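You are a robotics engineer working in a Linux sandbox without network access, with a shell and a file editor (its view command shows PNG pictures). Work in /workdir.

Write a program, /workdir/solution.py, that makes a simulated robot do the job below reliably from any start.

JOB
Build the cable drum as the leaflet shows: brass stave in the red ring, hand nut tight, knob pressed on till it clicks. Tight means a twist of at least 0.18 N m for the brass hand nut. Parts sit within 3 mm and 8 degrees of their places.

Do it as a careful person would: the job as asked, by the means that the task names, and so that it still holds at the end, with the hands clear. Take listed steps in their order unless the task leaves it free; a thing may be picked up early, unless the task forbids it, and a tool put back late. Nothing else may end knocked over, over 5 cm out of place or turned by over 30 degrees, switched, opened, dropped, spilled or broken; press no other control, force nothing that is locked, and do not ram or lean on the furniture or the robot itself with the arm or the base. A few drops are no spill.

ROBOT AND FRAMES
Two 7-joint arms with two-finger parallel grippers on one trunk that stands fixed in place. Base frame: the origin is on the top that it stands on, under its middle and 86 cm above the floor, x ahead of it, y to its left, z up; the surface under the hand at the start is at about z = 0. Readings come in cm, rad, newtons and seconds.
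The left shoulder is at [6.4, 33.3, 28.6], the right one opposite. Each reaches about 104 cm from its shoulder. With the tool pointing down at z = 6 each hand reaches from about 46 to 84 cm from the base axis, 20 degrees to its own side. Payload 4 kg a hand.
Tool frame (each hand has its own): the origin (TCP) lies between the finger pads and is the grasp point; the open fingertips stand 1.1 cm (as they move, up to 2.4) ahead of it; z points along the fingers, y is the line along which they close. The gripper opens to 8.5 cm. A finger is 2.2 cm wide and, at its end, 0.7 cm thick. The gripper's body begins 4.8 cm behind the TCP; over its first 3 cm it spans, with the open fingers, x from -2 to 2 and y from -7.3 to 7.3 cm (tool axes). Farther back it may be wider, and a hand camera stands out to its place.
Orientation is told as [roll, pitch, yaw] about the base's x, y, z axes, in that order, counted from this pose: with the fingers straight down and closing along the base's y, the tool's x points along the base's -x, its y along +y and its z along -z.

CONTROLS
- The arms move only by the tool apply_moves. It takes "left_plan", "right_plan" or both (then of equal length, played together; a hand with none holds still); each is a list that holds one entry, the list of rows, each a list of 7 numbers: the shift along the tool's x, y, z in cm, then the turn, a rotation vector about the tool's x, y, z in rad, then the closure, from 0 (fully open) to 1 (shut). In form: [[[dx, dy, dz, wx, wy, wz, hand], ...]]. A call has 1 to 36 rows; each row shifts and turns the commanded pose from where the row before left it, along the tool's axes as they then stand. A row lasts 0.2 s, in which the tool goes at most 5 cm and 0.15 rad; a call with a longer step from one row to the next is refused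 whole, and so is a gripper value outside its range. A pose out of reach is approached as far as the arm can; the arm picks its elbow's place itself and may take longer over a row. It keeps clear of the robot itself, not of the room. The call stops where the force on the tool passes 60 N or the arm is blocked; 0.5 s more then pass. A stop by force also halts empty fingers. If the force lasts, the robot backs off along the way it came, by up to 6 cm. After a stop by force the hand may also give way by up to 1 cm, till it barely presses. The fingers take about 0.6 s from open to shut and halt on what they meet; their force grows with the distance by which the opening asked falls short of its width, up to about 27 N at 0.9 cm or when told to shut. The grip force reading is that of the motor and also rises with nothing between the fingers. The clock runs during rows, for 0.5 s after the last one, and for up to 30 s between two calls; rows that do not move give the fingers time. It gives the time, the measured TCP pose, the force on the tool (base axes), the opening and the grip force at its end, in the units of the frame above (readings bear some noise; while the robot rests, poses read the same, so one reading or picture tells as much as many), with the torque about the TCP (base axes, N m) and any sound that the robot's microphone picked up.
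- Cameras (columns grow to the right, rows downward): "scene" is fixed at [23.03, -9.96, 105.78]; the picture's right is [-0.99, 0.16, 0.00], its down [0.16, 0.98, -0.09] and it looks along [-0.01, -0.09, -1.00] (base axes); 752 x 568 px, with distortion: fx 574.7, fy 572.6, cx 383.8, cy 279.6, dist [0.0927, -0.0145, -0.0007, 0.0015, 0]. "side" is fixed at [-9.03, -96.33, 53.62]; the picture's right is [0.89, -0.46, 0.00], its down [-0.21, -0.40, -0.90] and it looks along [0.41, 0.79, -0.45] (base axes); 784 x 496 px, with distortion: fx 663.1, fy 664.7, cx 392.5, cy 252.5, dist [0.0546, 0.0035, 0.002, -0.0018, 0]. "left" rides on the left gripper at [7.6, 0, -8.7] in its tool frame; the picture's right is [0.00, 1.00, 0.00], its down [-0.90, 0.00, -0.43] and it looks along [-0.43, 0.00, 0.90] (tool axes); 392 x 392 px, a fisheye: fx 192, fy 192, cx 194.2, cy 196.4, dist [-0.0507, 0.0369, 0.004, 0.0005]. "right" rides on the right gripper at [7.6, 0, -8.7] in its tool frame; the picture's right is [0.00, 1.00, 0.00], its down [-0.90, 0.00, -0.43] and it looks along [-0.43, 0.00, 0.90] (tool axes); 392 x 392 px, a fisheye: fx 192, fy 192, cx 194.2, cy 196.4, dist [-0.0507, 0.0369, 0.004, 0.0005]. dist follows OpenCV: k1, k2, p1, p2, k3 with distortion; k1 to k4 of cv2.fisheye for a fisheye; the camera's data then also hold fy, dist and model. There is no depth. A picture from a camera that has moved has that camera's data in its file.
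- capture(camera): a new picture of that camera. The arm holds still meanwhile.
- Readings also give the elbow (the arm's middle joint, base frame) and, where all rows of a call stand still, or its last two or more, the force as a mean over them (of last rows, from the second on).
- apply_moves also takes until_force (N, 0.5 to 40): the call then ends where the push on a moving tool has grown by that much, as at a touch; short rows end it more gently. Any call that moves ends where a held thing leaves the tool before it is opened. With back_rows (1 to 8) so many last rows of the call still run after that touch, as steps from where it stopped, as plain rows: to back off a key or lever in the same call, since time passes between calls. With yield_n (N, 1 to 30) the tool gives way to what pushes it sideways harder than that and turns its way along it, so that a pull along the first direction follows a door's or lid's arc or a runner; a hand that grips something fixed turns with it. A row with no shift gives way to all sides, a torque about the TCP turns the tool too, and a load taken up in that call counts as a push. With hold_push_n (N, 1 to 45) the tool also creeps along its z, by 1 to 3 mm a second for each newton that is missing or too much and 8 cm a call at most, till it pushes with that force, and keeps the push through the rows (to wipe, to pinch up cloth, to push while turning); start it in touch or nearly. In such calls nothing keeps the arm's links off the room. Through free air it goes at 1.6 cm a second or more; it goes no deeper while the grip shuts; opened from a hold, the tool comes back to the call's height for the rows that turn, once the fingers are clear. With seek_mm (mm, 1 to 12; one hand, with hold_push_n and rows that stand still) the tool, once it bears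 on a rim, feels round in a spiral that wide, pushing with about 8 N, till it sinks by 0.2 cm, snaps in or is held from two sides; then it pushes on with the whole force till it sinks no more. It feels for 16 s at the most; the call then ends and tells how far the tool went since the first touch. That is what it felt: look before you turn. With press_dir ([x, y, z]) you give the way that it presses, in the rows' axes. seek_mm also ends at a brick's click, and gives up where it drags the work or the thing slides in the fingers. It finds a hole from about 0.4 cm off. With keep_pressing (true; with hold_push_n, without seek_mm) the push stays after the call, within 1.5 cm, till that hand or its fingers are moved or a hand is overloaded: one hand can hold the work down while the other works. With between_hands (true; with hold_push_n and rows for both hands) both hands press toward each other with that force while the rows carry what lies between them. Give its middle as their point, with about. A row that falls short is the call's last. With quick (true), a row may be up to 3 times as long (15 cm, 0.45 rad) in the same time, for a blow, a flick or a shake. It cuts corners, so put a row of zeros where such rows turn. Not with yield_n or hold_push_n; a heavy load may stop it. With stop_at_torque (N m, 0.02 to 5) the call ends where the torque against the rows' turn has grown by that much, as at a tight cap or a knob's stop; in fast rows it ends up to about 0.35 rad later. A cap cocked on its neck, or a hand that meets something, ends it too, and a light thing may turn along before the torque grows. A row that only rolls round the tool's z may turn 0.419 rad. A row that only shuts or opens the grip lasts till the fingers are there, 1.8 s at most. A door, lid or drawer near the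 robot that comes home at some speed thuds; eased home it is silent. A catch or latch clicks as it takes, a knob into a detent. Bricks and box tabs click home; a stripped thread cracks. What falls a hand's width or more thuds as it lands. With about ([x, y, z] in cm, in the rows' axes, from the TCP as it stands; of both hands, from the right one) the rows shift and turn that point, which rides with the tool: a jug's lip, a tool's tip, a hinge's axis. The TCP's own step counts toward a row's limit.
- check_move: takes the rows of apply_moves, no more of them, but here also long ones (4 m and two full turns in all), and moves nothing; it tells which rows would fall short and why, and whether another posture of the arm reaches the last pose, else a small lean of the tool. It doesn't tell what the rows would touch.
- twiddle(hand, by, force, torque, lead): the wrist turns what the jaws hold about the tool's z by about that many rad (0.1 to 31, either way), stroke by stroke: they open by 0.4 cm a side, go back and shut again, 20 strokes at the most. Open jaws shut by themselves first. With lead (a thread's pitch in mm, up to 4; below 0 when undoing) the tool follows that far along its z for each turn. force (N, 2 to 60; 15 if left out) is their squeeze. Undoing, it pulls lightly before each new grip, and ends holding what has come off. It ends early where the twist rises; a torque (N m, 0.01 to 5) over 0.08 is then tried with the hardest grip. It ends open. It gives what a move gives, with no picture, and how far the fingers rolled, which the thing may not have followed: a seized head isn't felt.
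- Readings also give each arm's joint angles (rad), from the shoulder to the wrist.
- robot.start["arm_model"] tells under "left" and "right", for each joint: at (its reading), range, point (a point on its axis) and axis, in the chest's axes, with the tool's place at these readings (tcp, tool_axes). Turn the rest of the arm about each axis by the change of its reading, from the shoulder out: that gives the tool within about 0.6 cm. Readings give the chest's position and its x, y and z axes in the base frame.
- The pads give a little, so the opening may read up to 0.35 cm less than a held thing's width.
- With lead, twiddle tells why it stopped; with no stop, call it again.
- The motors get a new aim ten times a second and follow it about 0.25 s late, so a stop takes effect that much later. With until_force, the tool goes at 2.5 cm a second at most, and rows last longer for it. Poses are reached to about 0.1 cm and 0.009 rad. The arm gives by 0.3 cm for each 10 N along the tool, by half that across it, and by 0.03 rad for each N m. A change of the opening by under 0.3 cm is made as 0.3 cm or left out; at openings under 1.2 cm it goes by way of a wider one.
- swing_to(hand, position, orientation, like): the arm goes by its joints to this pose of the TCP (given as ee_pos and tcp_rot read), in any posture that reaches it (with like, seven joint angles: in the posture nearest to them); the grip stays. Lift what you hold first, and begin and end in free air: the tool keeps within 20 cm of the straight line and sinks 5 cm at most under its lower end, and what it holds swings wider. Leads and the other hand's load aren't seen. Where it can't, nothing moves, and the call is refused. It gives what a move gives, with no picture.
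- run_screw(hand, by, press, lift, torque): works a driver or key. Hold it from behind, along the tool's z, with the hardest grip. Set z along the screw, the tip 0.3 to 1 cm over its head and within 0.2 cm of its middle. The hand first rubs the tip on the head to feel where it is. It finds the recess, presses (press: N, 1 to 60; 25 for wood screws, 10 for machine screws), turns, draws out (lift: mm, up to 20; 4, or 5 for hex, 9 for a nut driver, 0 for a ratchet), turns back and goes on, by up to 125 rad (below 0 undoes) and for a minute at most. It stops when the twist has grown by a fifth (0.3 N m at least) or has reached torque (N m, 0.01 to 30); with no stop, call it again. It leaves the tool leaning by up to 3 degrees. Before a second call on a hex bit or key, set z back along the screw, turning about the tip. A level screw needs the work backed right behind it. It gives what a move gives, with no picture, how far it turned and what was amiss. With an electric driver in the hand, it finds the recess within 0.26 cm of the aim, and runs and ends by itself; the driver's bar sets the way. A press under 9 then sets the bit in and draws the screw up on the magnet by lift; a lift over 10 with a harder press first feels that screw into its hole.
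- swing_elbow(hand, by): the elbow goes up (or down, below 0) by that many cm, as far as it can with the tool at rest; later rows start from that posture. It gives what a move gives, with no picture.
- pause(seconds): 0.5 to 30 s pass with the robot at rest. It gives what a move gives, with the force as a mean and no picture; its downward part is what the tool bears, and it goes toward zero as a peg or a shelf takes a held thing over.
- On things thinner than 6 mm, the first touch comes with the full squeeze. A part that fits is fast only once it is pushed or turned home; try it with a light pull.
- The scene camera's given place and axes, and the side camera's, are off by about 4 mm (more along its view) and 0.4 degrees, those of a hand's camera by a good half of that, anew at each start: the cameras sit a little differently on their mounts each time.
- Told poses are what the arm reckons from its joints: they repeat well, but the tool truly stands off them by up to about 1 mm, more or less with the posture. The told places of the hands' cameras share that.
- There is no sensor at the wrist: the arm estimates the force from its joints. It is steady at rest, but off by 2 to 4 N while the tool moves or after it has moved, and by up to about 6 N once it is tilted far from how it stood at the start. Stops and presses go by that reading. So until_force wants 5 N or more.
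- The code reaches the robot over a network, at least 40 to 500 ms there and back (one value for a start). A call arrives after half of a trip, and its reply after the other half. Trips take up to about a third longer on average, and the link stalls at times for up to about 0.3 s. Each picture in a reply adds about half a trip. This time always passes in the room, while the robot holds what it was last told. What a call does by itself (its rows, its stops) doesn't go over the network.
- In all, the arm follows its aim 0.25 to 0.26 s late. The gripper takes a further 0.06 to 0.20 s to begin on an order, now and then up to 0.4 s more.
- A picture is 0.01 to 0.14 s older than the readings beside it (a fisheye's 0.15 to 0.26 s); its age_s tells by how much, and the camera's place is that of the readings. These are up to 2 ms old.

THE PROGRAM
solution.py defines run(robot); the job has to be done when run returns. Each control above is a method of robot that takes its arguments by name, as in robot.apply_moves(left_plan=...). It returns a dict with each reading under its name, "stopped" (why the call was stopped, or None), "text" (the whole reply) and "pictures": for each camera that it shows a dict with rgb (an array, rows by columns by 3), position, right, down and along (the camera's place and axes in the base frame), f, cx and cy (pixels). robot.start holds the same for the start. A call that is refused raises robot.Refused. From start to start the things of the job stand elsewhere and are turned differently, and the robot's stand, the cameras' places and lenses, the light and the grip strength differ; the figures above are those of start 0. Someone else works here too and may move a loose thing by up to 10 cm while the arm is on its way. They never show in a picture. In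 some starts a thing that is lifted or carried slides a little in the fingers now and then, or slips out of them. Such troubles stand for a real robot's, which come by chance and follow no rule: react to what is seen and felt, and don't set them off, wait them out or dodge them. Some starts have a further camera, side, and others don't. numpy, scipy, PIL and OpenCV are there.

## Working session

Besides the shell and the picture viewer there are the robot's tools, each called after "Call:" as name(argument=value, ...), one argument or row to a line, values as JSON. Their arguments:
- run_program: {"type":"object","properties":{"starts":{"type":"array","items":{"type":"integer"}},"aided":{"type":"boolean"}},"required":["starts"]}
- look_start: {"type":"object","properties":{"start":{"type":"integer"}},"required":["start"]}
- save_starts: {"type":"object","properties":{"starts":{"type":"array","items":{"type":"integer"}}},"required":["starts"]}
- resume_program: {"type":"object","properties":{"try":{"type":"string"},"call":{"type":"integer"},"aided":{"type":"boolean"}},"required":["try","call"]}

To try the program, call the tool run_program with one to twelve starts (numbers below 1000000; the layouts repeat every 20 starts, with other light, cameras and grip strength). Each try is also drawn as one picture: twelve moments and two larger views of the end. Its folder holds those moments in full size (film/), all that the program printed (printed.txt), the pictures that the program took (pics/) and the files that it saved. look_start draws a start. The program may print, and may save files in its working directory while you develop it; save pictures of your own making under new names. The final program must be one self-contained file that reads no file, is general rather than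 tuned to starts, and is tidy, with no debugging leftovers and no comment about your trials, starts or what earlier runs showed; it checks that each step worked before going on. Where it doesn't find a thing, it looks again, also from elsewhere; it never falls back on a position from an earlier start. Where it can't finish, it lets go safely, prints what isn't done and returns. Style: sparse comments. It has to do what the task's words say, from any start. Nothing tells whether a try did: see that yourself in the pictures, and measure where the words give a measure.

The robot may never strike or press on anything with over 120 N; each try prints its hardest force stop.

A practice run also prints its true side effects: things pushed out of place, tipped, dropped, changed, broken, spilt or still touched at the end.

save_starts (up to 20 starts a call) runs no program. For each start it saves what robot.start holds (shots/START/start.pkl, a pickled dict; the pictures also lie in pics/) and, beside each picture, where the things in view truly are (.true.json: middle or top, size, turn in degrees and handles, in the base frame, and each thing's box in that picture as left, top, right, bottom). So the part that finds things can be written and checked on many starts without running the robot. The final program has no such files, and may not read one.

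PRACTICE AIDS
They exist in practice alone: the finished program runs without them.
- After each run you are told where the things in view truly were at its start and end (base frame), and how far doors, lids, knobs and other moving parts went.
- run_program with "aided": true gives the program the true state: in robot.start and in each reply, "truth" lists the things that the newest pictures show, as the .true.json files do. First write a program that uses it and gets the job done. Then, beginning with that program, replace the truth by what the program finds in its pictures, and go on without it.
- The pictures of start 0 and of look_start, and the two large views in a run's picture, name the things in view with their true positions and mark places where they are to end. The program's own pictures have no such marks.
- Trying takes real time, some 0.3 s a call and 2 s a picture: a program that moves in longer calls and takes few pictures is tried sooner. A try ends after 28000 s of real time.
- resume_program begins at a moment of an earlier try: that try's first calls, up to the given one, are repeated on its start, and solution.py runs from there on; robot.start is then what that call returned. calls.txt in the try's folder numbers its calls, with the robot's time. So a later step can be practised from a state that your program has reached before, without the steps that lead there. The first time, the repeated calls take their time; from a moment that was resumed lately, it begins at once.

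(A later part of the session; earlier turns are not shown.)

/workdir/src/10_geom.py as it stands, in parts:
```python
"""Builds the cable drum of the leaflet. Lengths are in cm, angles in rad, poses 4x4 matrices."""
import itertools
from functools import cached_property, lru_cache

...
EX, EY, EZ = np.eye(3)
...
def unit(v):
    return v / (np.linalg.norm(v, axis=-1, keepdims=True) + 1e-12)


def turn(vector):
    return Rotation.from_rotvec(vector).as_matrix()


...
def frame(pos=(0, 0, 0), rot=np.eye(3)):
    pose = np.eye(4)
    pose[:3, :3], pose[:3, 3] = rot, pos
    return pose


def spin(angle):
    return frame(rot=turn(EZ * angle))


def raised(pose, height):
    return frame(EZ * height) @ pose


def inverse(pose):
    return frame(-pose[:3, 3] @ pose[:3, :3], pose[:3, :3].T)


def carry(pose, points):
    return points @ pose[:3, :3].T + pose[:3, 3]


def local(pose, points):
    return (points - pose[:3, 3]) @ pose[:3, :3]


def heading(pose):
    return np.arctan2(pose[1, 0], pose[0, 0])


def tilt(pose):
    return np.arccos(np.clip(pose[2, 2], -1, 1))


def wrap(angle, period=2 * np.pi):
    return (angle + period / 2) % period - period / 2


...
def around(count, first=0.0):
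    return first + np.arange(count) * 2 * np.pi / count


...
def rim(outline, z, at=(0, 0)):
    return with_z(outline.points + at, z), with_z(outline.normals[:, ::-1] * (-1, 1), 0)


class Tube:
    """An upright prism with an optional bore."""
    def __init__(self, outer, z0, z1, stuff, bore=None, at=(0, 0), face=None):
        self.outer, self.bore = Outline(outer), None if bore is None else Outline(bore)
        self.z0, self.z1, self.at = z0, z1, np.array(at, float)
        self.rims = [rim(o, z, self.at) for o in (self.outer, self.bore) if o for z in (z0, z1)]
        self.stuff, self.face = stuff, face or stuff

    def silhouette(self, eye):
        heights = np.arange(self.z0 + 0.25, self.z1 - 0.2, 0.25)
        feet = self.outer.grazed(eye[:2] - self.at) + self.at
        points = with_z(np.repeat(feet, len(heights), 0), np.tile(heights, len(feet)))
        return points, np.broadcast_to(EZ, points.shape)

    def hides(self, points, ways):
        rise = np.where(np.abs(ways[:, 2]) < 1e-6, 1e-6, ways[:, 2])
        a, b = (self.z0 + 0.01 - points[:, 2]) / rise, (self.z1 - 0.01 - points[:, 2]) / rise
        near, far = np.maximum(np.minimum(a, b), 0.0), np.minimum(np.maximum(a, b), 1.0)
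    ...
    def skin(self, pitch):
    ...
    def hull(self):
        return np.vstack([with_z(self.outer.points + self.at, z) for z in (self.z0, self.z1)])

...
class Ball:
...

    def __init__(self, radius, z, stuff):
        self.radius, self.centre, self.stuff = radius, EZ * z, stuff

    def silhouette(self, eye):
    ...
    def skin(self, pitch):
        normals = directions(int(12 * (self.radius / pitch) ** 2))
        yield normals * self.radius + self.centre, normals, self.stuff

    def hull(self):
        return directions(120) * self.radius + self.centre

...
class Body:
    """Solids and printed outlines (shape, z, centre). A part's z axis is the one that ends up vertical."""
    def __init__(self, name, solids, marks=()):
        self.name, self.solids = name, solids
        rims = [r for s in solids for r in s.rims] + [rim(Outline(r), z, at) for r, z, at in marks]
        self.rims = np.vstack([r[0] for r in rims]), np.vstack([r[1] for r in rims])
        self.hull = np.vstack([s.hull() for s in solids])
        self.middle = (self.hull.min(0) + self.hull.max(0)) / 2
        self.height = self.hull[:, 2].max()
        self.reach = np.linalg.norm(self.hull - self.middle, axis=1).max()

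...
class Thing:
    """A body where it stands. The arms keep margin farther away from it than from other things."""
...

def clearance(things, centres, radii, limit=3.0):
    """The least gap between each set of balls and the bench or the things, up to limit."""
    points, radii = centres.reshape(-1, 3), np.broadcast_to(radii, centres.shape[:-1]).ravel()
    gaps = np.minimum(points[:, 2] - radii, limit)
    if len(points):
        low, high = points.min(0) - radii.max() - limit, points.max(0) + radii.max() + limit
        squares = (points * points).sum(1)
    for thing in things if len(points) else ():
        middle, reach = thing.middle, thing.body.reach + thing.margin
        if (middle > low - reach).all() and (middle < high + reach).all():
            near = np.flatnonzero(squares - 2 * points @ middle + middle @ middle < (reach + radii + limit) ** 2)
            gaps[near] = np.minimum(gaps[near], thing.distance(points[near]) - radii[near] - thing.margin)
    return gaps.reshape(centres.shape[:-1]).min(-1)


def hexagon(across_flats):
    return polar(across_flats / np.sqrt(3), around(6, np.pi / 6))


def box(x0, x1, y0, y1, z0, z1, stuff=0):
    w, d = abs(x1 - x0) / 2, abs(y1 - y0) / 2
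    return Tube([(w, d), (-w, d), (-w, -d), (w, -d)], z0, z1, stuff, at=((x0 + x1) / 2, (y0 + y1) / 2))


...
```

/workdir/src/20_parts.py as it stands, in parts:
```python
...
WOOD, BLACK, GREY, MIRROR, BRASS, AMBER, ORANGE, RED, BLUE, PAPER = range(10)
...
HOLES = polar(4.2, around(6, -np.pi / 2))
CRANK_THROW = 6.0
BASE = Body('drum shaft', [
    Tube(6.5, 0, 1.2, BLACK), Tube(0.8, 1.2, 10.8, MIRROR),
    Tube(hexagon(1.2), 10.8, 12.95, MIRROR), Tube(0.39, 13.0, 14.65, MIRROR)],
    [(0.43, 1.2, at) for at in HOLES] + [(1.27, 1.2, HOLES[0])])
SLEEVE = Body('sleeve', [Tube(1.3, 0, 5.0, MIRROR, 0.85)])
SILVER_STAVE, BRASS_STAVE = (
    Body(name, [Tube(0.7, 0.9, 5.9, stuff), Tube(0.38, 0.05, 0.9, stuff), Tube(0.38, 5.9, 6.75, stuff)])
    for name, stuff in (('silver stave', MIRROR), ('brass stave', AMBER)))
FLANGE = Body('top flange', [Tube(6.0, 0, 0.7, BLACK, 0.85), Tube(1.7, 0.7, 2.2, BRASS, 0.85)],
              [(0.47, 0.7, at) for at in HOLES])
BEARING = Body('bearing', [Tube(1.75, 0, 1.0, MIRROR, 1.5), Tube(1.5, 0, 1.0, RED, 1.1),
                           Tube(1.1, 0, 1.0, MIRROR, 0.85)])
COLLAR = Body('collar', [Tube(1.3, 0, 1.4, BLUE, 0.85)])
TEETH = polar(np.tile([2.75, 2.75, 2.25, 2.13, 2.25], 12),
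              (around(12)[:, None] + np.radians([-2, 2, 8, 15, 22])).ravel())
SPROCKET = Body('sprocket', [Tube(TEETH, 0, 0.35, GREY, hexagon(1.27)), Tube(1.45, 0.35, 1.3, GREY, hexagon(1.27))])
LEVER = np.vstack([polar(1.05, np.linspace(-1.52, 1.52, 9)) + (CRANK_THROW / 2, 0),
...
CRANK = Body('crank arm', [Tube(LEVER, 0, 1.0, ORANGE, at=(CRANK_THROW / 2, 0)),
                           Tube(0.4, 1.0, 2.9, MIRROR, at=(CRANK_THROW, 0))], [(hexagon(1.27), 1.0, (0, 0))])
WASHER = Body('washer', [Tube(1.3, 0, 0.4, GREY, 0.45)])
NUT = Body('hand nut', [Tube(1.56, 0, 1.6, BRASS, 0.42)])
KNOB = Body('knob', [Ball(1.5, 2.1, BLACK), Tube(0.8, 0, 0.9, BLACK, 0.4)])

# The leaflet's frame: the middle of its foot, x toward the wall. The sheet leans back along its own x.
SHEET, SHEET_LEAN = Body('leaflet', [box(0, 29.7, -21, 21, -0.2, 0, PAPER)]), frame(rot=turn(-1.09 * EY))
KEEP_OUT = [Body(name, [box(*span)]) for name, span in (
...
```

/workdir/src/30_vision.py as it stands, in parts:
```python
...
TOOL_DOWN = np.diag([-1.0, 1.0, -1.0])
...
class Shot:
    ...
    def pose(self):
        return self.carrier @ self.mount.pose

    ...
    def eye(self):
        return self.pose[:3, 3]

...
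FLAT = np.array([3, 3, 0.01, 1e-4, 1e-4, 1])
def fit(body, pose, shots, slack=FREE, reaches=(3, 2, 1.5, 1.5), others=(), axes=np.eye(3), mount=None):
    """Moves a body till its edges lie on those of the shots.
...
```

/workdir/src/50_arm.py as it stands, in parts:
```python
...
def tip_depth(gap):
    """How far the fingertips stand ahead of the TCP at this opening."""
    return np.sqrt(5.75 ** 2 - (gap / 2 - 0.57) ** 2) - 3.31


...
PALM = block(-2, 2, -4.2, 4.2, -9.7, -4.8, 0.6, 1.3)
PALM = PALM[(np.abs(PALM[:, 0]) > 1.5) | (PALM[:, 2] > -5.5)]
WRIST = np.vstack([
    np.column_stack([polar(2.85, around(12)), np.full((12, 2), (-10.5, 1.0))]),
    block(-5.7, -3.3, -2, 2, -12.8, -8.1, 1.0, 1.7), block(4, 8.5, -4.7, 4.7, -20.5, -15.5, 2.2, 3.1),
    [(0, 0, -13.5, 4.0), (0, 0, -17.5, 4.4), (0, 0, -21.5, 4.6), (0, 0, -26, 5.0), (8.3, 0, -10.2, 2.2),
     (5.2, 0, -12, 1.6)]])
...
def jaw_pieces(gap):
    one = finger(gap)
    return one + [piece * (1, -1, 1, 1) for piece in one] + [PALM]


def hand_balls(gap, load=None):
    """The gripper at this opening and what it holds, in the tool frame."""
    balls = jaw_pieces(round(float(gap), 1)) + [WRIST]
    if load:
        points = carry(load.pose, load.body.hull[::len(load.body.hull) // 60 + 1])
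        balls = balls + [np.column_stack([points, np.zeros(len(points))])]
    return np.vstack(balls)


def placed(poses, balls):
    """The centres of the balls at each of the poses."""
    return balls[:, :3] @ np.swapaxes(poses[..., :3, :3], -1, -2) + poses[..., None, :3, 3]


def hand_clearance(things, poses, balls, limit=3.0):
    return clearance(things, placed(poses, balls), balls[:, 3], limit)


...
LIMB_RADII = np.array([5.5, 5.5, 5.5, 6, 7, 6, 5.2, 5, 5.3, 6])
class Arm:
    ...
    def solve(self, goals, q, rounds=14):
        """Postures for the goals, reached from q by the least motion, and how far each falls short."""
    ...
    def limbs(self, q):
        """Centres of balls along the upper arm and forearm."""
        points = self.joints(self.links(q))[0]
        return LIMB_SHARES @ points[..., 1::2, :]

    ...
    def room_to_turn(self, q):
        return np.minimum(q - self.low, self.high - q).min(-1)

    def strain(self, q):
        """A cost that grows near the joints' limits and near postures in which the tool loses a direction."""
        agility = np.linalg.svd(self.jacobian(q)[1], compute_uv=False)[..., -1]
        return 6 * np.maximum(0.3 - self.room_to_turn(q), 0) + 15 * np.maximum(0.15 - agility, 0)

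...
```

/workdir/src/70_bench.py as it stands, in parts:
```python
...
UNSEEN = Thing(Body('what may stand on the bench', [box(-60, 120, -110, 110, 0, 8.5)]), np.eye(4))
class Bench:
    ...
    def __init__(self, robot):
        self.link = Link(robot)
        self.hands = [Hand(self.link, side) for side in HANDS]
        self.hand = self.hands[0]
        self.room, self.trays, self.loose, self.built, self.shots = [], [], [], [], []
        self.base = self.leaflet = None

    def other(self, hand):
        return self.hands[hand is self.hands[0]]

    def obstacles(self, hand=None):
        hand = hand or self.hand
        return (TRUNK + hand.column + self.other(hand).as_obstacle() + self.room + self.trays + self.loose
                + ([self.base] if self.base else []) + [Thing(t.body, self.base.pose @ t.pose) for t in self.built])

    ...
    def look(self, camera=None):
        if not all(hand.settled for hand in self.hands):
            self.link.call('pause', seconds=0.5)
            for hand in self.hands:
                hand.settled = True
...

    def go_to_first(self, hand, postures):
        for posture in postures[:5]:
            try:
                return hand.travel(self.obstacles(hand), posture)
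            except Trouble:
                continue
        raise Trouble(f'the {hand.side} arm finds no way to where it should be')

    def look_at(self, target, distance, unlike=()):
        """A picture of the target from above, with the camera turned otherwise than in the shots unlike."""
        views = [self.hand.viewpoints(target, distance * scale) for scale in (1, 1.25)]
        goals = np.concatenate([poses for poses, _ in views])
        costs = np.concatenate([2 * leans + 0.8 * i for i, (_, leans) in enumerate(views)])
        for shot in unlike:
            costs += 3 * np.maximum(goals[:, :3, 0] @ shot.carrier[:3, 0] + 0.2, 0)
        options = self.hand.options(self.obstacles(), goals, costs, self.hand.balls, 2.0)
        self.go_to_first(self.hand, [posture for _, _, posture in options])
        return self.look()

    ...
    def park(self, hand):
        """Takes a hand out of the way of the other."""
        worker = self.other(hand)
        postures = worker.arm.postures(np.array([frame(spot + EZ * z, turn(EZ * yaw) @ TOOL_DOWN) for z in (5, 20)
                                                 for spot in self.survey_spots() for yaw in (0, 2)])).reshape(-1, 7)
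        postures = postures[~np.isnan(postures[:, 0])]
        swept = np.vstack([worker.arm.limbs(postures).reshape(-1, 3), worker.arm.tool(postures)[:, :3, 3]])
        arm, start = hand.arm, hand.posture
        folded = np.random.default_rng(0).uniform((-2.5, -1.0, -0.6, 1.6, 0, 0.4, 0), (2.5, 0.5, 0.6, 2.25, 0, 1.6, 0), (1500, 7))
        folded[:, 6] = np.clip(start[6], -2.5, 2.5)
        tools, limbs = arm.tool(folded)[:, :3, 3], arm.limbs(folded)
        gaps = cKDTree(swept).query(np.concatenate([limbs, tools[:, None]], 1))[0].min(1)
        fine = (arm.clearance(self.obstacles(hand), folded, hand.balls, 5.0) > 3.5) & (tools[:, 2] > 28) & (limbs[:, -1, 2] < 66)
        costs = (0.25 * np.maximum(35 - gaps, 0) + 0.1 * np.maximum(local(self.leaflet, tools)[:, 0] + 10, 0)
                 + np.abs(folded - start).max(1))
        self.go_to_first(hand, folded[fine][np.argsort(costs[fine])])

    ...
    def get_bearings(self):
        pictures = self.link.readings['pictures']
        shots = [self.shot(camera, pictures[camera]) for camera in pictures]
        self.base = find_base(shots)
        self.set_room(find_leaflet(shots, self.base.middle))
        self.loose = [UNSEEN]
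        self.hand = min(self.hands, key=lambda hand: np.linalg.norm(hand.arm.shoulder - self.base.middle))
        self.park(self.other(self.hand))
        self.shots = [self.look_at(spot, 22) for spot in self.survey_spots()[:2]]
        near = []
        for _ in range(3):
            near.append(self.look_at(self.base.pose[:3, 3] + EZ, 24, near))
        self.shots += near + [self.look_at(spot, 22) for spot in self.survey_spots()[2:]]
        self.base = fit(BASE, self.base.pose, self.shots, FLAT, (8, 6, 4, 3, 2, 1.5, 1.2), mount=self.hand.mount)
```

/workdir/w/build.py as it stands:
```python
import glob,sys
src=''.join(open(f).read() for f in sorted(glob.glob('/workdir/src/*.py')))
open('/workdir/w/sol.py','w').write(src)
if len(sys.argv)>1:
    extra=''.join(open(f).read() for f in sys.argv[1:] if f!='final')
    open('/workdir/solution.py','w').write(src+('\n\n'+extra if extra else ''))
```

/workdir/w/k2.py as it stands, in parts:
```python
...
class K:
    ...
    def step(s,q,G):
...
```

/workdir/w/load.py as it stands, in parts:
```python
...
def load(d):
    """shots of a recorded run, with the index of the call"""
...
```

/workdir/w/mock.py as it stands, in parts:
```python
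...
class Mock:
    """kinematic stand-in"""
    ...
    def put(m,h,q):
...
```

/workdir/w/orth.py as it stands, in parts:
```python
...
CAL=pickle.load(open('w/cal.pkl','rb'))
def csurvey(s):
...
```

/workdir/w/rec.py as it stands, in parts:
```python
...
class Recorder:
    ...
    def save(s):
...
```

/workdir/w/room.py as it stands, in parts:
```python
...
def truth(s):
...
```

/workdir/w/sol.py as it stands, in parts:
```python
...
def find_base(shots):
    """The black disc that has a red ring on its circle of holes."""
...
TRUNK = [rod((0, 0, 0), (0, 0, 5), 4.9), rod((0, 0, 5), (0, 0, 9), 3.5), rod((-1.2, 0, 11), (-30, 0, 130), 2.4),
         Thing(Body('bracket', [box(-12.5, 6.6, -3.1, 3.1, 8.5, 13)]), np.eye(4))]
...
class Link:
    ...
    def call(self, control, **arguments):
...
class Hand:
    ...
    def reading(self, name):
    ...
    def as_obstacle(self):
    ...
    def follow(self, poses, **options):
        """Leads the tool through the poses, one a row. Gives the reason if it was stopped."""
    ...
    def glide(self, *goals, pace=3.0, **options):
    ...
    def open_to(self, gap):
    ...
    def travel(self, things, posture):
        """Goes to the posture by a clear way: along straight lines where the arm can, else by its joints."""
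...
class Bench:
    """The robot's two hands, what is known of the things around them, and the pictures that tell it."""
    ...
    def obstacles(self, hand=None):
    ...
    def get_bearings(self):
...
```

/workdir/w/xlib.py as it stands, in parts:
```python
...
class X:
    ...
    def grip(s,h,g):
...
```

View /workdir/w/m.png

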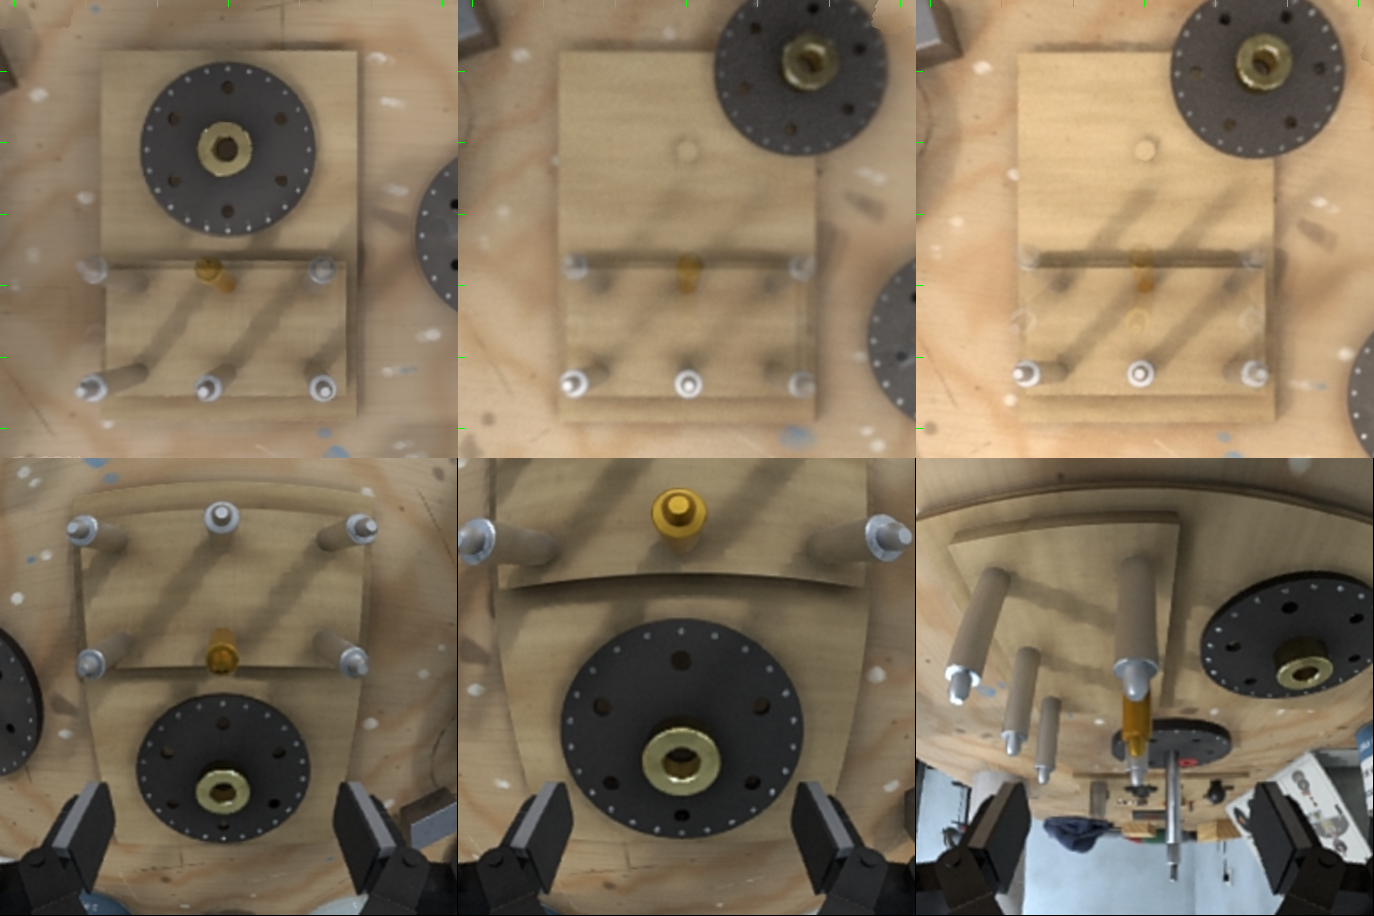

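```bash
cd /workdir && python3 - <<'E'
import re
p='src/10_geom.py'; s=open(p).read()
s=s.replace('''def clearance(things, centres, radii, limit=3.0):
    """The least gap between each set of balls and the bench or the things, up to limit."""
    points, radii = centres.reshape(-1, 3), np.broadcast_to(radii, centres.shape[:-1]).ravel()
    gaps = np.minimum(points[:, 2] - radii, limit)''','''def clearance(things, centres, radii, limit=3.0, floor=0.0):
    """The least gap between each set of balls and the floor or the things, up to limit."""
    points, radii = centres.reshape(-1, 3), np.broadcast_to(radii, centres.shape[:-1]).ravel()
    gaps = np.minimum(points[:, 2] - radii - floor, limit)''')
s=s.replace('''def raised(pose, height):
    return frame(EZ * height) @ pose
''','''def raised(pose, height):
    return frame(EZ * height) @ pose


def shifted(poses, shifts):
    poses = np.array(poses)
    poses[..., :3, 3] += shifts
    return poses
''')
open(p,'w').write(s)
p='src/20_parts.py'; s=open(p).read()
s=s.replace('''    Body(name, [Tube(0.7, 0.9, 5.9, stuff), Tube(0.38, 0.05, 0.9, stuff), Tube(0.38, 5.9, 6.75, stuff)])''','''    Body(name, [Tube(0.7, 0.9, 5.9, stuff), Tube(0.33, 0.05, 0.9, stuff), Tube(0.33, 5.9, 6.75, stuff)])''')
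s=s.replace("Tube(TEETH, 0, 0.35, GREY, hexagon(1.27)), Tube(1.45, 0.35, 1.3,","Tube(TEETH, 0, 0.5, GREY, hexagon(1.27)), Tube(1.5, 0.5, 1.3,")
s=s.replace("NUT = Body('hand nut', [Tube(1.56, 0, 1.6, BRASS, 0.42)])","NUT = Body('hand nut', [Tube(1.56, 0.6, 1.6, BRASS, 0.42), Tube(0.9, 0, 0.6, BRASS, 0.42)])")
s=s.replace('''
# The leaflet's frame''','''
# The trays' frames: under the washer's post and under the brass stave's hole.
SMALL_TRAY = Body('tray of small parts', [
    box(-14.5, 3.5, -10, 16, 0, 1), box(-9.4, -8.6, 11, 15, 1, 1.8), box(-3.4, -2.6, 11, 15, 1, 1.8),
    Tube(0.3, 1, 2.0, WOOD, at=(-11, 6)), Tube(0.8, 1, 1.8, WOOD), Tube(0.3, 1.8, 2.4, WOOD)])
STAVE_TRAY = Body('tray of staves', [
    box(-9, 9, -9.5, 16.5, 0, 1), box(-8, 8, -7.3, 1.3, 1, 2), Tube(0.75, 1, 2.2, WOOD, at=(0, 9.5))])
RACK = np.array([(x, y, 1.1) for y in (0, -6) for x in (0, -5.8, 5.8)])

# The leaflet's frame''')
open(p,'w').write(s)
p='src/50_arm.py'; s=open(p).read()
s=s.replace('''        points = carry(load.pose, load.body.hull[::len(load.body.hull) // 60 + 1])
''','''        points = np.vstack([cloud[::len(cloud) // 40 + 1] for cloud in (load.body.hull, load.body.skin[0])])
        points = carry(load.pose, points)
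''')
s=s.replace('''def hand_clearance(things, poses, balls, limit=3.0):
    return clearance(things, placed(poses, balls), balls[:, 3], limit)
''','''def hand_clearance(things, poses, balls, limit=3.0, floor=0.0):
    return clearance(things, placed(poses, balls), balls[:, 3], limit, floor)


def sweep_balls(*gaps):
    """The gripper at these openings, with a margin that grows from the fingertips to the wrist."""
    balls = np.vstack([piece for gap in gaps for piece in jaw_pieces(round(gap, 1))[:-1]] + [PALM, WRIST])
    balls[:, 3] += np.clip(-0.08 * balls[:, 2], 0, 0.9)
    return balls
''')
open(p,'w').write(s)
E
cat > src/80_grip.py <<'E'
# ---------------------------------------------------------------- the steps and their grips

TURNS = 24
SPINS = np.array([spin(angle) for angle in around(TURNS)])
CRUISE = 10.5


class Step:
    """A part, its seat in the drum, and the band of it that is pinched.

    mouth: the height at which it meets its guide. folds: in how many ways it fits about its axis.
    lean: how far the fingers best slant to that axis.
    """

    def __init__(self, body, seat, width, band, lean, mouth=BASE.height, folds=TURNS, two_ended=False):
        self.body, self.seat, self.width, self.band, self.lean = body, frame(seat), width, band, lean
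        self.mouth, self.folds, self.two_ended = mouth, folds, two_ended
        self.hover = max(mouth + 3, CRUISE) - seat[2]

    def alike(self, pose):
        """The poses that the part may be taken to have."""
        return [pose] + [pose @ frame(2 * self.body.middle, turn(np.pi * EX))] * self.two_ended

    @cached_property
    def grips(self):
        """(cost, opening, the tool's poses on the part at each turn about it), the best first."""
        low, high = self.band
        tip, line, grips = tip_depth(self.width), np.linspace(low, high, 21)[:, None] * EZ, []
        heights = np.linspace(low, high, 7)[3:6] if high - low > 2 else [(low + high) / 2]
        places = (0.0, 1.5) if self.body is CRANK else (0.0,)
        itself, balls = [Thing(self.body, np.eye(4))], hand_balls(self.width + 0.5)
        for lean, height, across, depth, place in itertools.product(
                np.radians(np.arange(-105, 106, 15)), heights, (0, -0.5, 0.5), (0.05, 0.2, 0.35, 0.55, 0.8, 1.2), places):
            tool = frame(EZ * height, TOOL_DOWN @ turn(-EY * lean)) @ frame((across, 0, depth - tip))
            x, _, z = local(tool, line).T
            inside = np.minimum(1.1 - np.abs(x), tip - z)
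            held = np.mean(inside > 0) * (high - low) / min(high - low, 2.0)
            poses = frame(EX * place) @ SPINS[::TURNS // 2 if self.body is CRANK else 1] @ tool
            if held > 0.4 and inside.max() > 0.3 and hand_clearance(itself, poses, balls, floor=-99).min() > 0.12:
                cost = (2.5 * (1 - min(held, 1)) + 1.5 * max(0.8 - inside.max(), 0) + 1.5 * abs(lean - self.lean)
                        + 0.3 * abs(across) + 0.1 * (high - height) + 0.1 * place)
                grips += [(cost, self.width + 1.8, poses), (cost + 0.7, self.width + 0.8, poses)]
        return sorted(grips, key=lambda grip: grip[0])


STEPS = (
    [Step(SLEEVE, (0, 0, 1.2), 2.6, (0, 5), 0.6, two_ended=True)]
    + [Step(SILVER_STAVE if i else BRASS_STAVE, (*HOLES[i], 0.3), 1.4, (0.9, 5.9), 0.0, mouth=1.2, two_ended=True)
       for i in (1, 2, 3, 4, 5, 0)]
    + [Step(FLANGE, (0, 0, 6.2), 3.4, (0.7, 2.2), 0.5, folds=6),
       Step(BEARING, (0, 0, 8.4), 3.5, (0, 1), 0.25, two_ended=True),
       Step(COLLAR, (0, 0, 9.4), 2.6, (0, 1.4), 0.25, two_ended=True),
       Step(SPROCKET, (0, 0, 10.8), 3.0, (0.5, 1.3), 0.25, folds=6),
       Step(CRANK, (0, 0, 12.1), 2.7, (0, 1), 0.25, folds=1),
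       Step(WASHER, (0, 0, 13.1), 2.6, (0, 0.4), 0.25, two_ended=True),
       Step(NUT, (0, 0, 13.5), 3.2, (0.6, 1.6), 0.0),
       Step(KNOB, (CRANK_THROW, 0, 13.1), 3.0, (1.8, 2.4), 0.0, mouth=15.0)])


def approach(tools):
    """The ways from these poses up to cruising height along which the fingers stay on either side of a part."""
    closing = tools[..., :3, 1]
    ways = unit(EZ - closing * closing[..., 2:])
    return ways * (CRUISE + 2.4 - tools[..., 2, 3:]) / np.maximum(ways[..., 2:], 0.7)


def reachings(hand, things, goals, ways, gaps, start=None):
    """(cost, goal's index, posture at the way's end) for the goals that the hand can go to straight along their ways."""
    balls, index = sweep_balls(*gaps), np.arange(len(goals))
    for share in (0, 0.1, 0.25, 0.45, 0.7):
        index = index[hand_clearance(things, shifted(goals[index], ways[index] * share), balls, 0.2) > 0.1]
        if not len(index):
            return []
    beside = [thing for thing in things if thing.body not in (SMALL_TRAY, STAVE_TRAY)]
    crowding = 1.5 * (1 - hand_clearance(beside, goals[index], balls, 1.0, floor=-99))
    options = hand.options(things, shifted(goals[index], ways[index]), crowding, balls, 0.5, start)
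    if not options:
        return []
    costs, chosen, hovers = map(np.array, zip(*options))
    index, q, fine = index[chosen], hovers, True
    for share in (0.75, 0.5, 0.25, 0):
        before, (q, miss) = q, hand.arm.solve(shifted(goals[index], ways[index] * share), q, 4)
        fine &= (miss < 0.05) & (hand.arm.room_to_turn(q) > 0.08) & (np.abs(q - before).max(1) < 0.5)
    fine &= clearance(things, hand.arm.limbs(q), LIMB_RADII) > 1.0
    costs += hand.arm.strain(q)
    return [(costs[i], index[i], hovers[i]) for i in np.argsort(costs) if fine[i]]


def plan_grips(hand, things, step, pose, seat):
    """(cost, the part's pose, the tool's pose on it, opening, posture above it) for ways to take it to its seat."""
    plans, rise = [], EZ * step.hover
    for cost, opening, grips in step.grips:
        if plans and cost + 2.0 > min(plan[0] for plan in plans):
            break
        seatings = None
        for taken in step.alike(pose):
            tools = taken @ grips
            picks = reachings(hand, things, tools, approach(tools), (opening, step.width))
            if picks and seatings is None:
                seatings = reachings(hand, things, seat @ grips, np.tile(rise, (len(grips), 1)),
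                                     (step.width + 0.8, step.width), picks[0][2])
            for pick_cost, i, above in picks[:12]:
                onward = [c + 0.15 * np.abs(q - above).max() for c, k, q in seatings if (k - i) % (TURNS // step.folds) == 0]
                if onward:
                    plans.append((cost + pick_cost + min(onward), taken, grips[i], opening, above))
    return sorted(plans, key=lambda plan: plan[0])
E
python3 w/build.py && cat > w/world.py <<'E'
from orth import *
NAMES={'flanged drum shaft':BASE,'brass stave':BRASS_STAVE,'silver stave':SILVER_STAVE,'long sleeve':SLEEVE,'top flange':FLANGE,'red ball bearing':BEARING,'blue collar':COLLAR,'drum sprocket':SPROCKET,'orange crank arm':CRANK,'thick washer':WASHER,'brass hand nut':NUT,'black crank knob':KNOB}
def flatpose(t):
    b=NAMES[t['name']]; return frame(t['centre'])@spin(np.radians(t['yaw']))@frame(-b.middle)
E
python3 - <<'E'
import sys,time; sys.path.insert(0,'/workdir/w')
from world import *
from mock import Mock
m=Mock(0); b=Bench(m); b.get_bearings()
T=truth(0)
b.base=Thing(BASE,CAL[0][1]); b.loose=[Thing(NAMES[t['name']],flatpose(t)) for t in T if NAMES[t['name']] is not BASE]
for t in b.loose:
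    if t.body is WASHER: b.trays.append(Thing(SMALL_TRAY,raised(t.pose,-t.pose[2,3])))
    if t.body is BRASS_STAVE: b.trays.append(Thing(STAVE_TRAY,raised(t.pose,-t.pose[2,3])))
for st in STEPS:
    t0=time.time(); n=len(st.grips); t1=time.time()
    part=[t for t in b.loose if t.body is st.body][0]; b.loose.remove(part)
    P=plan_grips(b.hand,b.obstacles(),st,part.pose,b.base.pose@st.seat)
    if P:
        c,taken,g,op,q=P[0]; tip=carry(g,EZ*tip_depth(st.width))
        print(st.body.name,n,round(t1-t0,1),round(time.time()-t1,1),len(P),'cost %.1f'%c,'lean %.0f'%np.degrees(np.arcsin(g[2,0])),'tip',tip.round(2),op,q.round(1))
        m.put(b.hand.side,q); b.link.readings=m.r
    else: print(st.body.name,n,'none',time.time()-t1)
    b.built.append(Thing(st.body,st.seat))
E
```

```text
sleeve 1444 0.5 3.6 360 cost 2.7 lean -30 tip [ 0.1  -0.39  3.47] 4.4 [0.2 0.4 0.  2.2 0.  1.  0. ]
silver stave 1444 0.7 0.1 12 cost 1.9 lean 0 tip [0.   0.   3.87] 3.2 [ 0.9  0.4 -0.   2.   0.   0.7  0.9]
silver stave 1444 0.7 0.8 108 cost 2.4 lean 0 tip [0.   0.   3.87] 3.2 [ 1.2  0.6  0.   1.7 -0.   0.9  1.2]
silver stave 1444 0.7 0.1 12 cost 2.0 lean 0 tip [0.   0.   3.87] 3.2 [ 1.1  0.5 -0.   1.9  0.   0.8  0.9]
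silver stave 1444 0.7 0.1 12 cost 2.1 lean 0 tip [0.   0.   3.87] 3.2 [ 1.1  0.4 -0.   2.1  0.   0.7  0.7]
silver stave 1444 0.7 0.1 12 cost 2.0 lean 0 tip [0.   0.   3.87] 3.2 [ 1.1  0.6  0.   1.6 -0.   0.9  0.7]
brass stave 1444 0.7 0.1 12 cost 1.2 lean 0 tip [0.   0.   3.87] 3.2 [ 1.   0.5 -0.   1.8  0.   0.8  0.8]
top flange 96 0.2 0.1 12 cost 2.8 lean -30 tip [0.53 0.3  1.4 ] 5.2 [1.3 0.8 0.2 1.4 0.3 1.3 0.9]
bearing 472 0.2 3.4 25 cost 4.6 lean -15 tip [ 0.01 -0.    0.45] 5.3 [-0.9  0.3 -0.1  2.2 -0.2  0.8 -0.5]
collar 480 0.2 2.2 12 cost 3.9 lean -30 tip [0.   0.53 0.78] 4.4 [-0.3  0.4 -0.   2.2 -0.   1.  -0.1]
sprocket 16 0.2 0.2 12 cost 3.2 lean -15 tip [-0.   -0.5   0.98] 4.8 [-0.   0.3 -0.   2.2  0.   0.9  0. ]
crank arm 724 0.1 0.3 30 cost 3.3 lean -15 tip [0.97 0.   0.44] 4.5 [-0.2  0.4  0.2  2.   0.2  0.8  1. ]
washer 402 none 8.404819250106812
hand nut 472 0.2 0.1 12 cost 1.7 lean 0 tip [0.   0.   0.55] 5.0 [-0.3  0.3 -0.   2.2  0.   0.6  1. ]
knob 444 0.2 0.1 12 cost 0.6 lean 0 tip [0.   0.   1.55] 4.8 [ 0.1  0.3 -0.   2.1  0.   0.7  0.9]
```

```bash
cd /workdir && python3 - <<'E'
p='src/80_grip.py'; s=open(p).read()
s=s.replace("turn(-EY * lean)","turn(EY * lean)")
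s=s.replace("inside.max() > 0.3 and hand","inside.max() > min(0.3, (high - low) / 2) and hand")
open(p,'w').write(s)
p='src/10_geom.py'; s=open(p).read()
s=s.replace("import itertools\n","import copy\nimport itertools\n")
s=s.replace('''        self.rims = [rim(o, z, self.at) for o in (self.outer, self.bore) if o for z in (z0, z1)]
        self.stuff, self.face = stuff, face or stuff
''','''        self.stuff, self.face = stuff, face or stuff

    def moved(self, shift):
        twin = copy.copy(self)
        twin.at, twin.z0, twin.z1 = self.at + shift[:2], self.z0 + shift[2], self.z1 + shift[2]
        return twin

    @property
    def rims(self):
        return [rim(o, z, self.at) for o in (self.outer, self.bore) if o for z in (self.z0, self.z1)]
''')
s=s.replace('''    def __init__(self, radius, z, stuff):
        self.radius, self.centre, self.stuff = radius, EZ * z, stuff
''','''    def __init__(self, radius, centre, stuff):
        self.radius, self.centre, self.stuff = radius, np.array(centre, float), stuff

    def moved(self, shift):
        return Ball(self.radius, self.centre + shift, self.stuff)
''')
s=s.replace("        self.name, self.solids = name, solids\n","        self.name, self.solids, self.marks = name, solids, list(marks)\n")
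s=s.replace('''    @cached_property
    def skin(self):
        """Points of the outer''','''    def joined(self, other, shift):
        marks = [(shape, z + shift[2], shift[:2] + at) for shape, z, at in other.marks]
        return Body(self.name, self.solids + [s.moved(shift) for s in other.solids], self.marks + marks)

    @cached_property
    def skin(self):
        """Points of the outer''')
open(p,'w').write(s)
p='src/20_parts.py'; s=open(p).read()
s=s.replace("Ball(1.5, 2.1, BLACK)","Ball(1.5, (0, 0, 2.1), BLACK)")
open(p,'w').write(s)
p='src/70_bench.py'; s=open(p).read()
s=s.replace("self.room, self.trays, self.loose, self.built, self.shots = [], [], [], [], []","self.room, self.trays, self.loose, self.shots = [], [], [], []")
s=s.replace('''        return (TRUNK + hand.column + self.other(hand).as_obstacle() + self.room + self.trays + self.loose
                + ([self.base] if self.base else []) + [Thing(t.body, self.base.pose @ t.pose) for t in self.built])''','''        return TRUNK + hand.column + self.other(hand).as_obstacle() + self.room + self.trays + self.loose + [self.base]''')
s=s.replace("hand.travel(self.obstacles(hand), posture)","hand.travel(self.obstacles(hand) + [UNSEEN], posture)")
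s=s.replace("options = self.hand.options(self.obstacles(), goals","options = self.hand.options(self.obstacles() + [UNSEEN], goals")
s=s.replace("arm.clearance(self.obstacles(hand), folded","arm.clearance(self.obstacles(hand) + [UNSEEN], folded")
s=s.replace("        self.loose = [UNSEEN]\n","")
s=s.replace("self.base = fit(BASE, self.base.pose, self.shots, FLAT, (8, 6, 4, 3, 2, 1.5, 1.2), mount=self.hand.mount)","self.base = fit(BASE, find_base(self.shots).pose, self.shots, FLAT, (4, 4, 3, 3, 2, 1.5, 1.5, 1.2), mount=self.hand.mount)")
open(p,'w').write(s)
E
cat > w/e4.py <<'E'
NAMES={'flanged drum shaft':BASE,'brass stave':BRASS_STAVE,'silver stave':SILVER_STAVE,'long sleeve':SLEEVE,'top flange':FLANGE,'red ball bearing':BEARING,'blue collar':COLLAR,'drum sprocket':SPROCKET,'orange crank arm':CRANK,'thick washer':WASHER,'brass hand nut':NUT,'black crank knob':KNOB}
np.set_printoptions(precision=2,suppress=True,linewidth=200)
def flatpose(t):
    b=NAMES[t['name']]; return frame(t['centre'])@spin(np.radians(t['yaw']))@frame(-b.middle)
def run(robot):
    R=Recorder(robot); R.marks=[]
    try: job(R)
    finally:
        R.save(); _pickle.dump(R.marks,open('marks.pkl','wb'))
def job(R):
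    T={}
    b=Bench(R); b.get_bearings(); h=b.hand
    for o in [R.start]+[l[2] for l in R.log]:
        for t in (o.get('truth') or []) if isinstance(o,dict) else []: T[(t['name'],tuple(np.round(np.array(t['centre'])/2)))]=t
    b.loose=[Thing(NAMES[t['name']],flatpose(t)) for t in T.values() if NAMES[t['name']] is not BASE]
    print(len(b.loose))
    for t in b.loose:
        if t.body is WASHER: b.trays.append(Thing(SMALL_TRAY,raised(t.pose,-t.pose[2,3])))
        if t.body is BRASS_STAVE: b.trays.append(Thing(STAVE_TRAY,raised(t.pose,-t.pose[2,3])))
    def mark(tag,*things): R.marks.append((tag,len(R.log)-1,h.mount.pose.copy(),[(t.body.name,t.pose) for t in things]))
    def F(): return h.reading('wrist_force').round(0)
    for st in STEPS:
        part=[t for t in b.loose if t.body is st.body][0]
        others=[t for t in b.obstacles() if t is not part]
        P=plan_grips(h,others,st,part.pose,b.base.pose@st.seat)
        if not P: print(st.body.name,'no plan'); continue
        c,taken,g,op,q=P[0]
        h.open_to(op); b.go_to_first(h,[q]); b.loose.remove(part)
        way=unit(approach(taken@g))
        h.glide(shifted(taken@g,way*3.5)); s=b.look()
        f=fit(st.body,taken,[s],np.array([3,3,.01,1e-4,1e-4,.1]),(3,2,1.5,1.5),others=b.trays+b.loose); mark('pick',f)
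        d=f.pose[:3,3]-taken[:3,3]; goal=f.pose@g
        h.glide(shifted(goal,way*1.5)); stop=h.glide(goal,pace=.5,until_force=8)
        e=h.pose[:3,3]-goal[:3,3]; h.open_to(0)
        print(st.body.name,len(R.log),'lean %.0f'%np.degrees(np.arcsin(g[2,0])),'d',d,'sup %.2f'%f.support,'e',e,stop,'gap',h.gap,F())
        rel=inverse(h.pose)@f.pose; rel[1,3]-=carry(rel,EZ*np.mean(st.band))[1]; h.load=Thing(st.body,rel)
        h.glide(raised(h.pose,CRUISE-f.pose[2,3]),pace=1.5)
        tools=b.base.pose@st.seat@SPINS[::TURNS//st.folds]@inverse(rel)
        S=reachings(h,b.obstacles(),tools,np.tile(EZ*st.hover,(len(tools),1)),(st.width+.8,st.width))
        if not S: print('no seating'); return
        _,k,q=S[0]; b.go_to_first(h,[q]); seat=st.seat@SPINS[k*(TURNS//st.folds)]
        for height in (2.0,0.7):
            h.glide(raised(b.base.pose@seat@inverse(h.load.pose),st.mouth+height-seat[2,3]),pace=1.5); s=b.look()
            held=h.pose@h.load.pose; y=h.pose[:3,1]; axes=np.column_stack([np.cross(y,held[:3,2]),y,held[:3,2]])
            f=fit(st.body,held,[s],np.array([.3,.3,.05,.005,.02,.1]),(3,2,1.5,1.5),others=[b.base],axes=axes)
            bb=fit(b.base.body,b.base.pose,[s],FLAT,(3,2,1.5,1.5),others=[f]); mark('place',f,bb)
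            print('   held',(f.pose[:3,3]-held[:3,3])@axes,'tilt %.1f'%np.degrees(tilt(f.pose)),'%.2f'%f.support,'base',(bb.pose-b.base.pose)[:2,3],'%.1f %.2f'%(np.degrees(wrap(heading(bb.pose)-heading(b.base.pose))),bb.support))
            h.load=Thing(st.body,inverse(h.pose)@f.pose); b.base=bb
        goal=b.base.pose@seat@inverse(h.load.pose)
        def off(): return (h.pose@h.load.pose)[:3,3]-(b.base.pose@seat)[:3,3]
        h.glide(raised(goal,st.mouth+.3-seat[2,3]),pace=.2); o=off()
        stop=h.glide(raised(goal,-.3),pace=.5,until_force=7)
        print('   from',o,'to',off(),stop and stop[:40],F())
        if off()[2]>.25 and st.body not in (NUT,KNOB):
            stop=h.follow([h.pose]*8,hold_push_n=10,seek_mm=4,press_dir=(-h.pose[2,:3]).tolist())
            print('   seek',off(),stop,F()); print(R.log[-1][2]['text'][-300:])
            if off()[2]>.25:
                stop=h.glide(raised(h.pose,-off()[2]-.3),pace=.5,until_force=7); print('   on',off(),stop and stop[:40],F())
        b.look(); mark('seated',Thing(st.body,h.pose@h.load.pose),b.base)
        if st.body is NUT:
            for i in range(3):
                stop=b.link.call('twiddle',hand=h.side,by=31,force=15,torque=.3,lead=1.25); print('   twiddle',off(),R.log[-1][2]['text'][:600])
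                if stop: break
        if st.body is KNOB:
            stop=h.glide(raised(h.pose,-3),pace=.3,until_force=35); print('   press',off(),R.log[-1][2]['text'])
        h.open_to(st.width+.8); h.load=None
        h.glide(raised(h.pose,st.hover),pace=1.5)
        b.base=Thing(b.base.body.joined(st.body,st.seat[:3,3]),b.base.pose); b.look(); mark('done',b.base)
E
python3 w/build.py w/rec.py w/e4.py
```

```text
(no output)
```

Call:
run_program(
  starts=[0],
  aided=true,
)

```text
start 0: the program ran to its end; ended at 779 s after 385 calls; force stops 0; side effects: none; picture: runs/009_start0/film.png
truly, at the start (base frame, cm): flanged drum shaft middle [32.2, -15.1, 7.4], turned 31.0 degrees; brass stave middle [28.6, 4.5, 4.5], turned -90.0 degrees; silver stave middle [28.6, -1.3, 4.5], turned -90.0 degrees; silver stave middle [22.6, 10.3, 4.5], turned -90.0 degrees; silver stave middle [22.6, 4.5, 4.5], turned -90.0 degrees; silver stave middle [22.6, -1.3, 4.5], turned -90.0 degrees; silver stave middle [28.6, 10.3, 4.5], turned -90.0 degrees; long sleeve middle [22.6, -30.7, 3.5], turned -90.0 degrees; top flange middle [38.1, 4.5, 2.1], turned -90.0 degrees; red ball bearing middle [26.1, -47.4, 0.5], turned 111.0 degrees; blue collar middle [22.5, -36.1, 1.7], turned 70.0 degrees; drum sprocket middle [29.1, -33.5, 1.7], turned -90.0 degrees; orange crank arm middle [37.1, -49.9, 1.5], turned 47.0 degrees; thick washer middle [29.1, -42.0, 2.0], turned -90.0 degrees; brass hand nut middle [35.6, -40.5, 1.8], turned 90.0 degrees; black crank knob middle [40.2, -29.1, 2.8], turned 59.0 degrees
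truly, at the end (base frame, cm): flanged drum shaft middle [31.6, -15.7, 7.4], turned 35.0 degrees; brass stave middle [34.1, -19.1, 3.7], turned -69.0 degrees; silver stave middle [35.8, -15.3, 3.7], turned -85.0 degrees; silver stave middle [33.4, -11.9, 3.7], turned -84.0 degrees; silver stave middle [29.2, -12.3, 3.7], turned 170.0 degrees; silver stave middle [27.5, -16.1, 3.7], turned -175.0 degrees; silver stave middle [29.9, -19.5, 3.7], turned -69.0 degrees; long sleeve middle [31.6, -15.7, 3.7], turned -159.0 degrees; top flange middle [31.7, -15.7, 7.3], turned -25.0 degrees; red ball bearing middle [31.6, -15.7, 8.9], turned 138.0 degrees; blue collar middle [31.6, -15.7, 10.1], turned 19.0 degrees; drum sprocket middle [31.6, -15.7, 11.5], turned -82.0 degrees; orange crank arm middle [34.1, -14.0, 13.4], turned 35.0 degrees; thick washer middle [29.1, -42.0, 2.0], turned -90.0 degrees; brass hand nut middle [31.6, -15.7, 14.1], turned 82.0 degrees; black crank knob middle [36.7, -12.1, 14.3], turned 96.0 degrees
ght_joint angles: [0.838, 0.19
   twiddle [0.01 0.04 0.05] time: 670.9
left_ee_pos: [36.69, 45.54, 32.53]
left_tcp_rot: [-0.534, -0.215, 1.317]
left_wrist_force: [0.5, -0.1, 0.9]
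left_mean force: [0.48, -0.22, 0.88]
left_torque: [0.17, 0.18, -0.14]
left_finger_gap: 8.52
left_grasp_force: 0.1
left_joint angles: [0.152, -0.377, 0.538, 2.208, 0.033, 0.714, 2.269]
left_elbow: [-8.91, 35.9, 67.78]
right_ee_pos: [31.63, -15.72, 16.54]
right_tcp_rot: [-0.002, 0.014, 0.971]
right_wrist_force: [0.3, -0.4, 0.4]
right_mean force: [0.36, -0.54, 0.44]
right_torque: [-0.1, -0.08, 0.08]
right_finger_gap: 4.73
right_grasp_force: 0.1
right_joint angles: [0.787, 0.215,
   twiddle [ 0.07 -0.02 -0.22] time: 736.1
left_ee_pos: [36.69, 45.54, 32.53]
left_tcp_rot: [-0.534, -0.215, 1.317]
left_wrist_force: [0.4, -0.2, 0.9]
left_mean force: [0.39, -0.25, 0.96]
left_torque: [0.16, 0.2, -0.13]
left_finger_gap: 8.52
left_grasp_force: 0.0
left_joint angles: [0.154, -0.377, 0.538, 2.208, 0.035, 0.714, 2.269]
left_elbow: [-8.91, 35.9, 67.78]
right_ee_pos: [31.67, -15.75, 16.27]
right_tcp_rot: [0.003, 0.005, -0.429]
right_wrist_force: [0.0, -1.0, -0.1]
right_mean force: [-0.07, -1.06, 0.05]
right_torque: [-0.02, -0.03, 0.1]
right_finger_gap: 4.73
right_grasp_force: 0.1
right_joint angles: [1.632, 0.826
knob 368 lean 0 d [-0.07 -0.08 -0.  ] sup 0.54 e [ 0.02 -0.    0.03] None gap 2.99 [ 1. -1.  1.]
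   held [ 0.06 -0.    0.01] tilt 0.3 0.60 base [ 0.03 -0.03] 0.4 0.46
   held [-0.  0.  0.] tilt 0.2 0.58 base [ 0.01 -0.01] 0.2 0.41
   from [-0.05  0.01  2.15] to [0.15 0.03 0.52] stopped in row 5 (right hand): the force [2. 2. 0.]
   press [ 0.28  0.13 -1.3 ] time: 774.0
left_ee_pos: [36.69, 45.54, 32.54]
left_tcp_rot: [-0.534, -0.215, 1.32]
left_wrist_force: [0.4, -0.3, 0.9]
left_torque: [0.15, 0.21, -0.13]
left_finger_gap: 8.52
left_grasp_force: 0.2
left_joint angles: [0.154, -0.377, 0.538, 2.208, 0.035, 0.714, 2.269]
left_elbow: [-8.91, 36.0, 67.79]
right_ee_pos: [36.77, -12.16, 15.76]
right_tcp_rot: [-0.005, -0.01, 1.148]
right_wrist_force: [0.4, -0.7, 23.8]
right_torque: [-0.03, 0.23, 0.2]
right_finger_gap: 2.96
right_grasp_force: 26.2
right_joint angles: [0.44, 0.349, -0.195, 1.984, 0.091, 0.805, -2.679]
right_elbow: [19.09, -27.41, 68.21]
right joints allow a turn about the tool's z of: [1.745, -6.283]
chest position: [-0.01, 0.01, 28.58]
chest axes: [[1.0, 0.0, 0.0003], [0.0, 1.0, -0.0001], [-0.0003, 0.0001, 1.0]]
heard: snap
calls 385 sim [778.7] real 1485 robot 1443 clock 16:12:53
```

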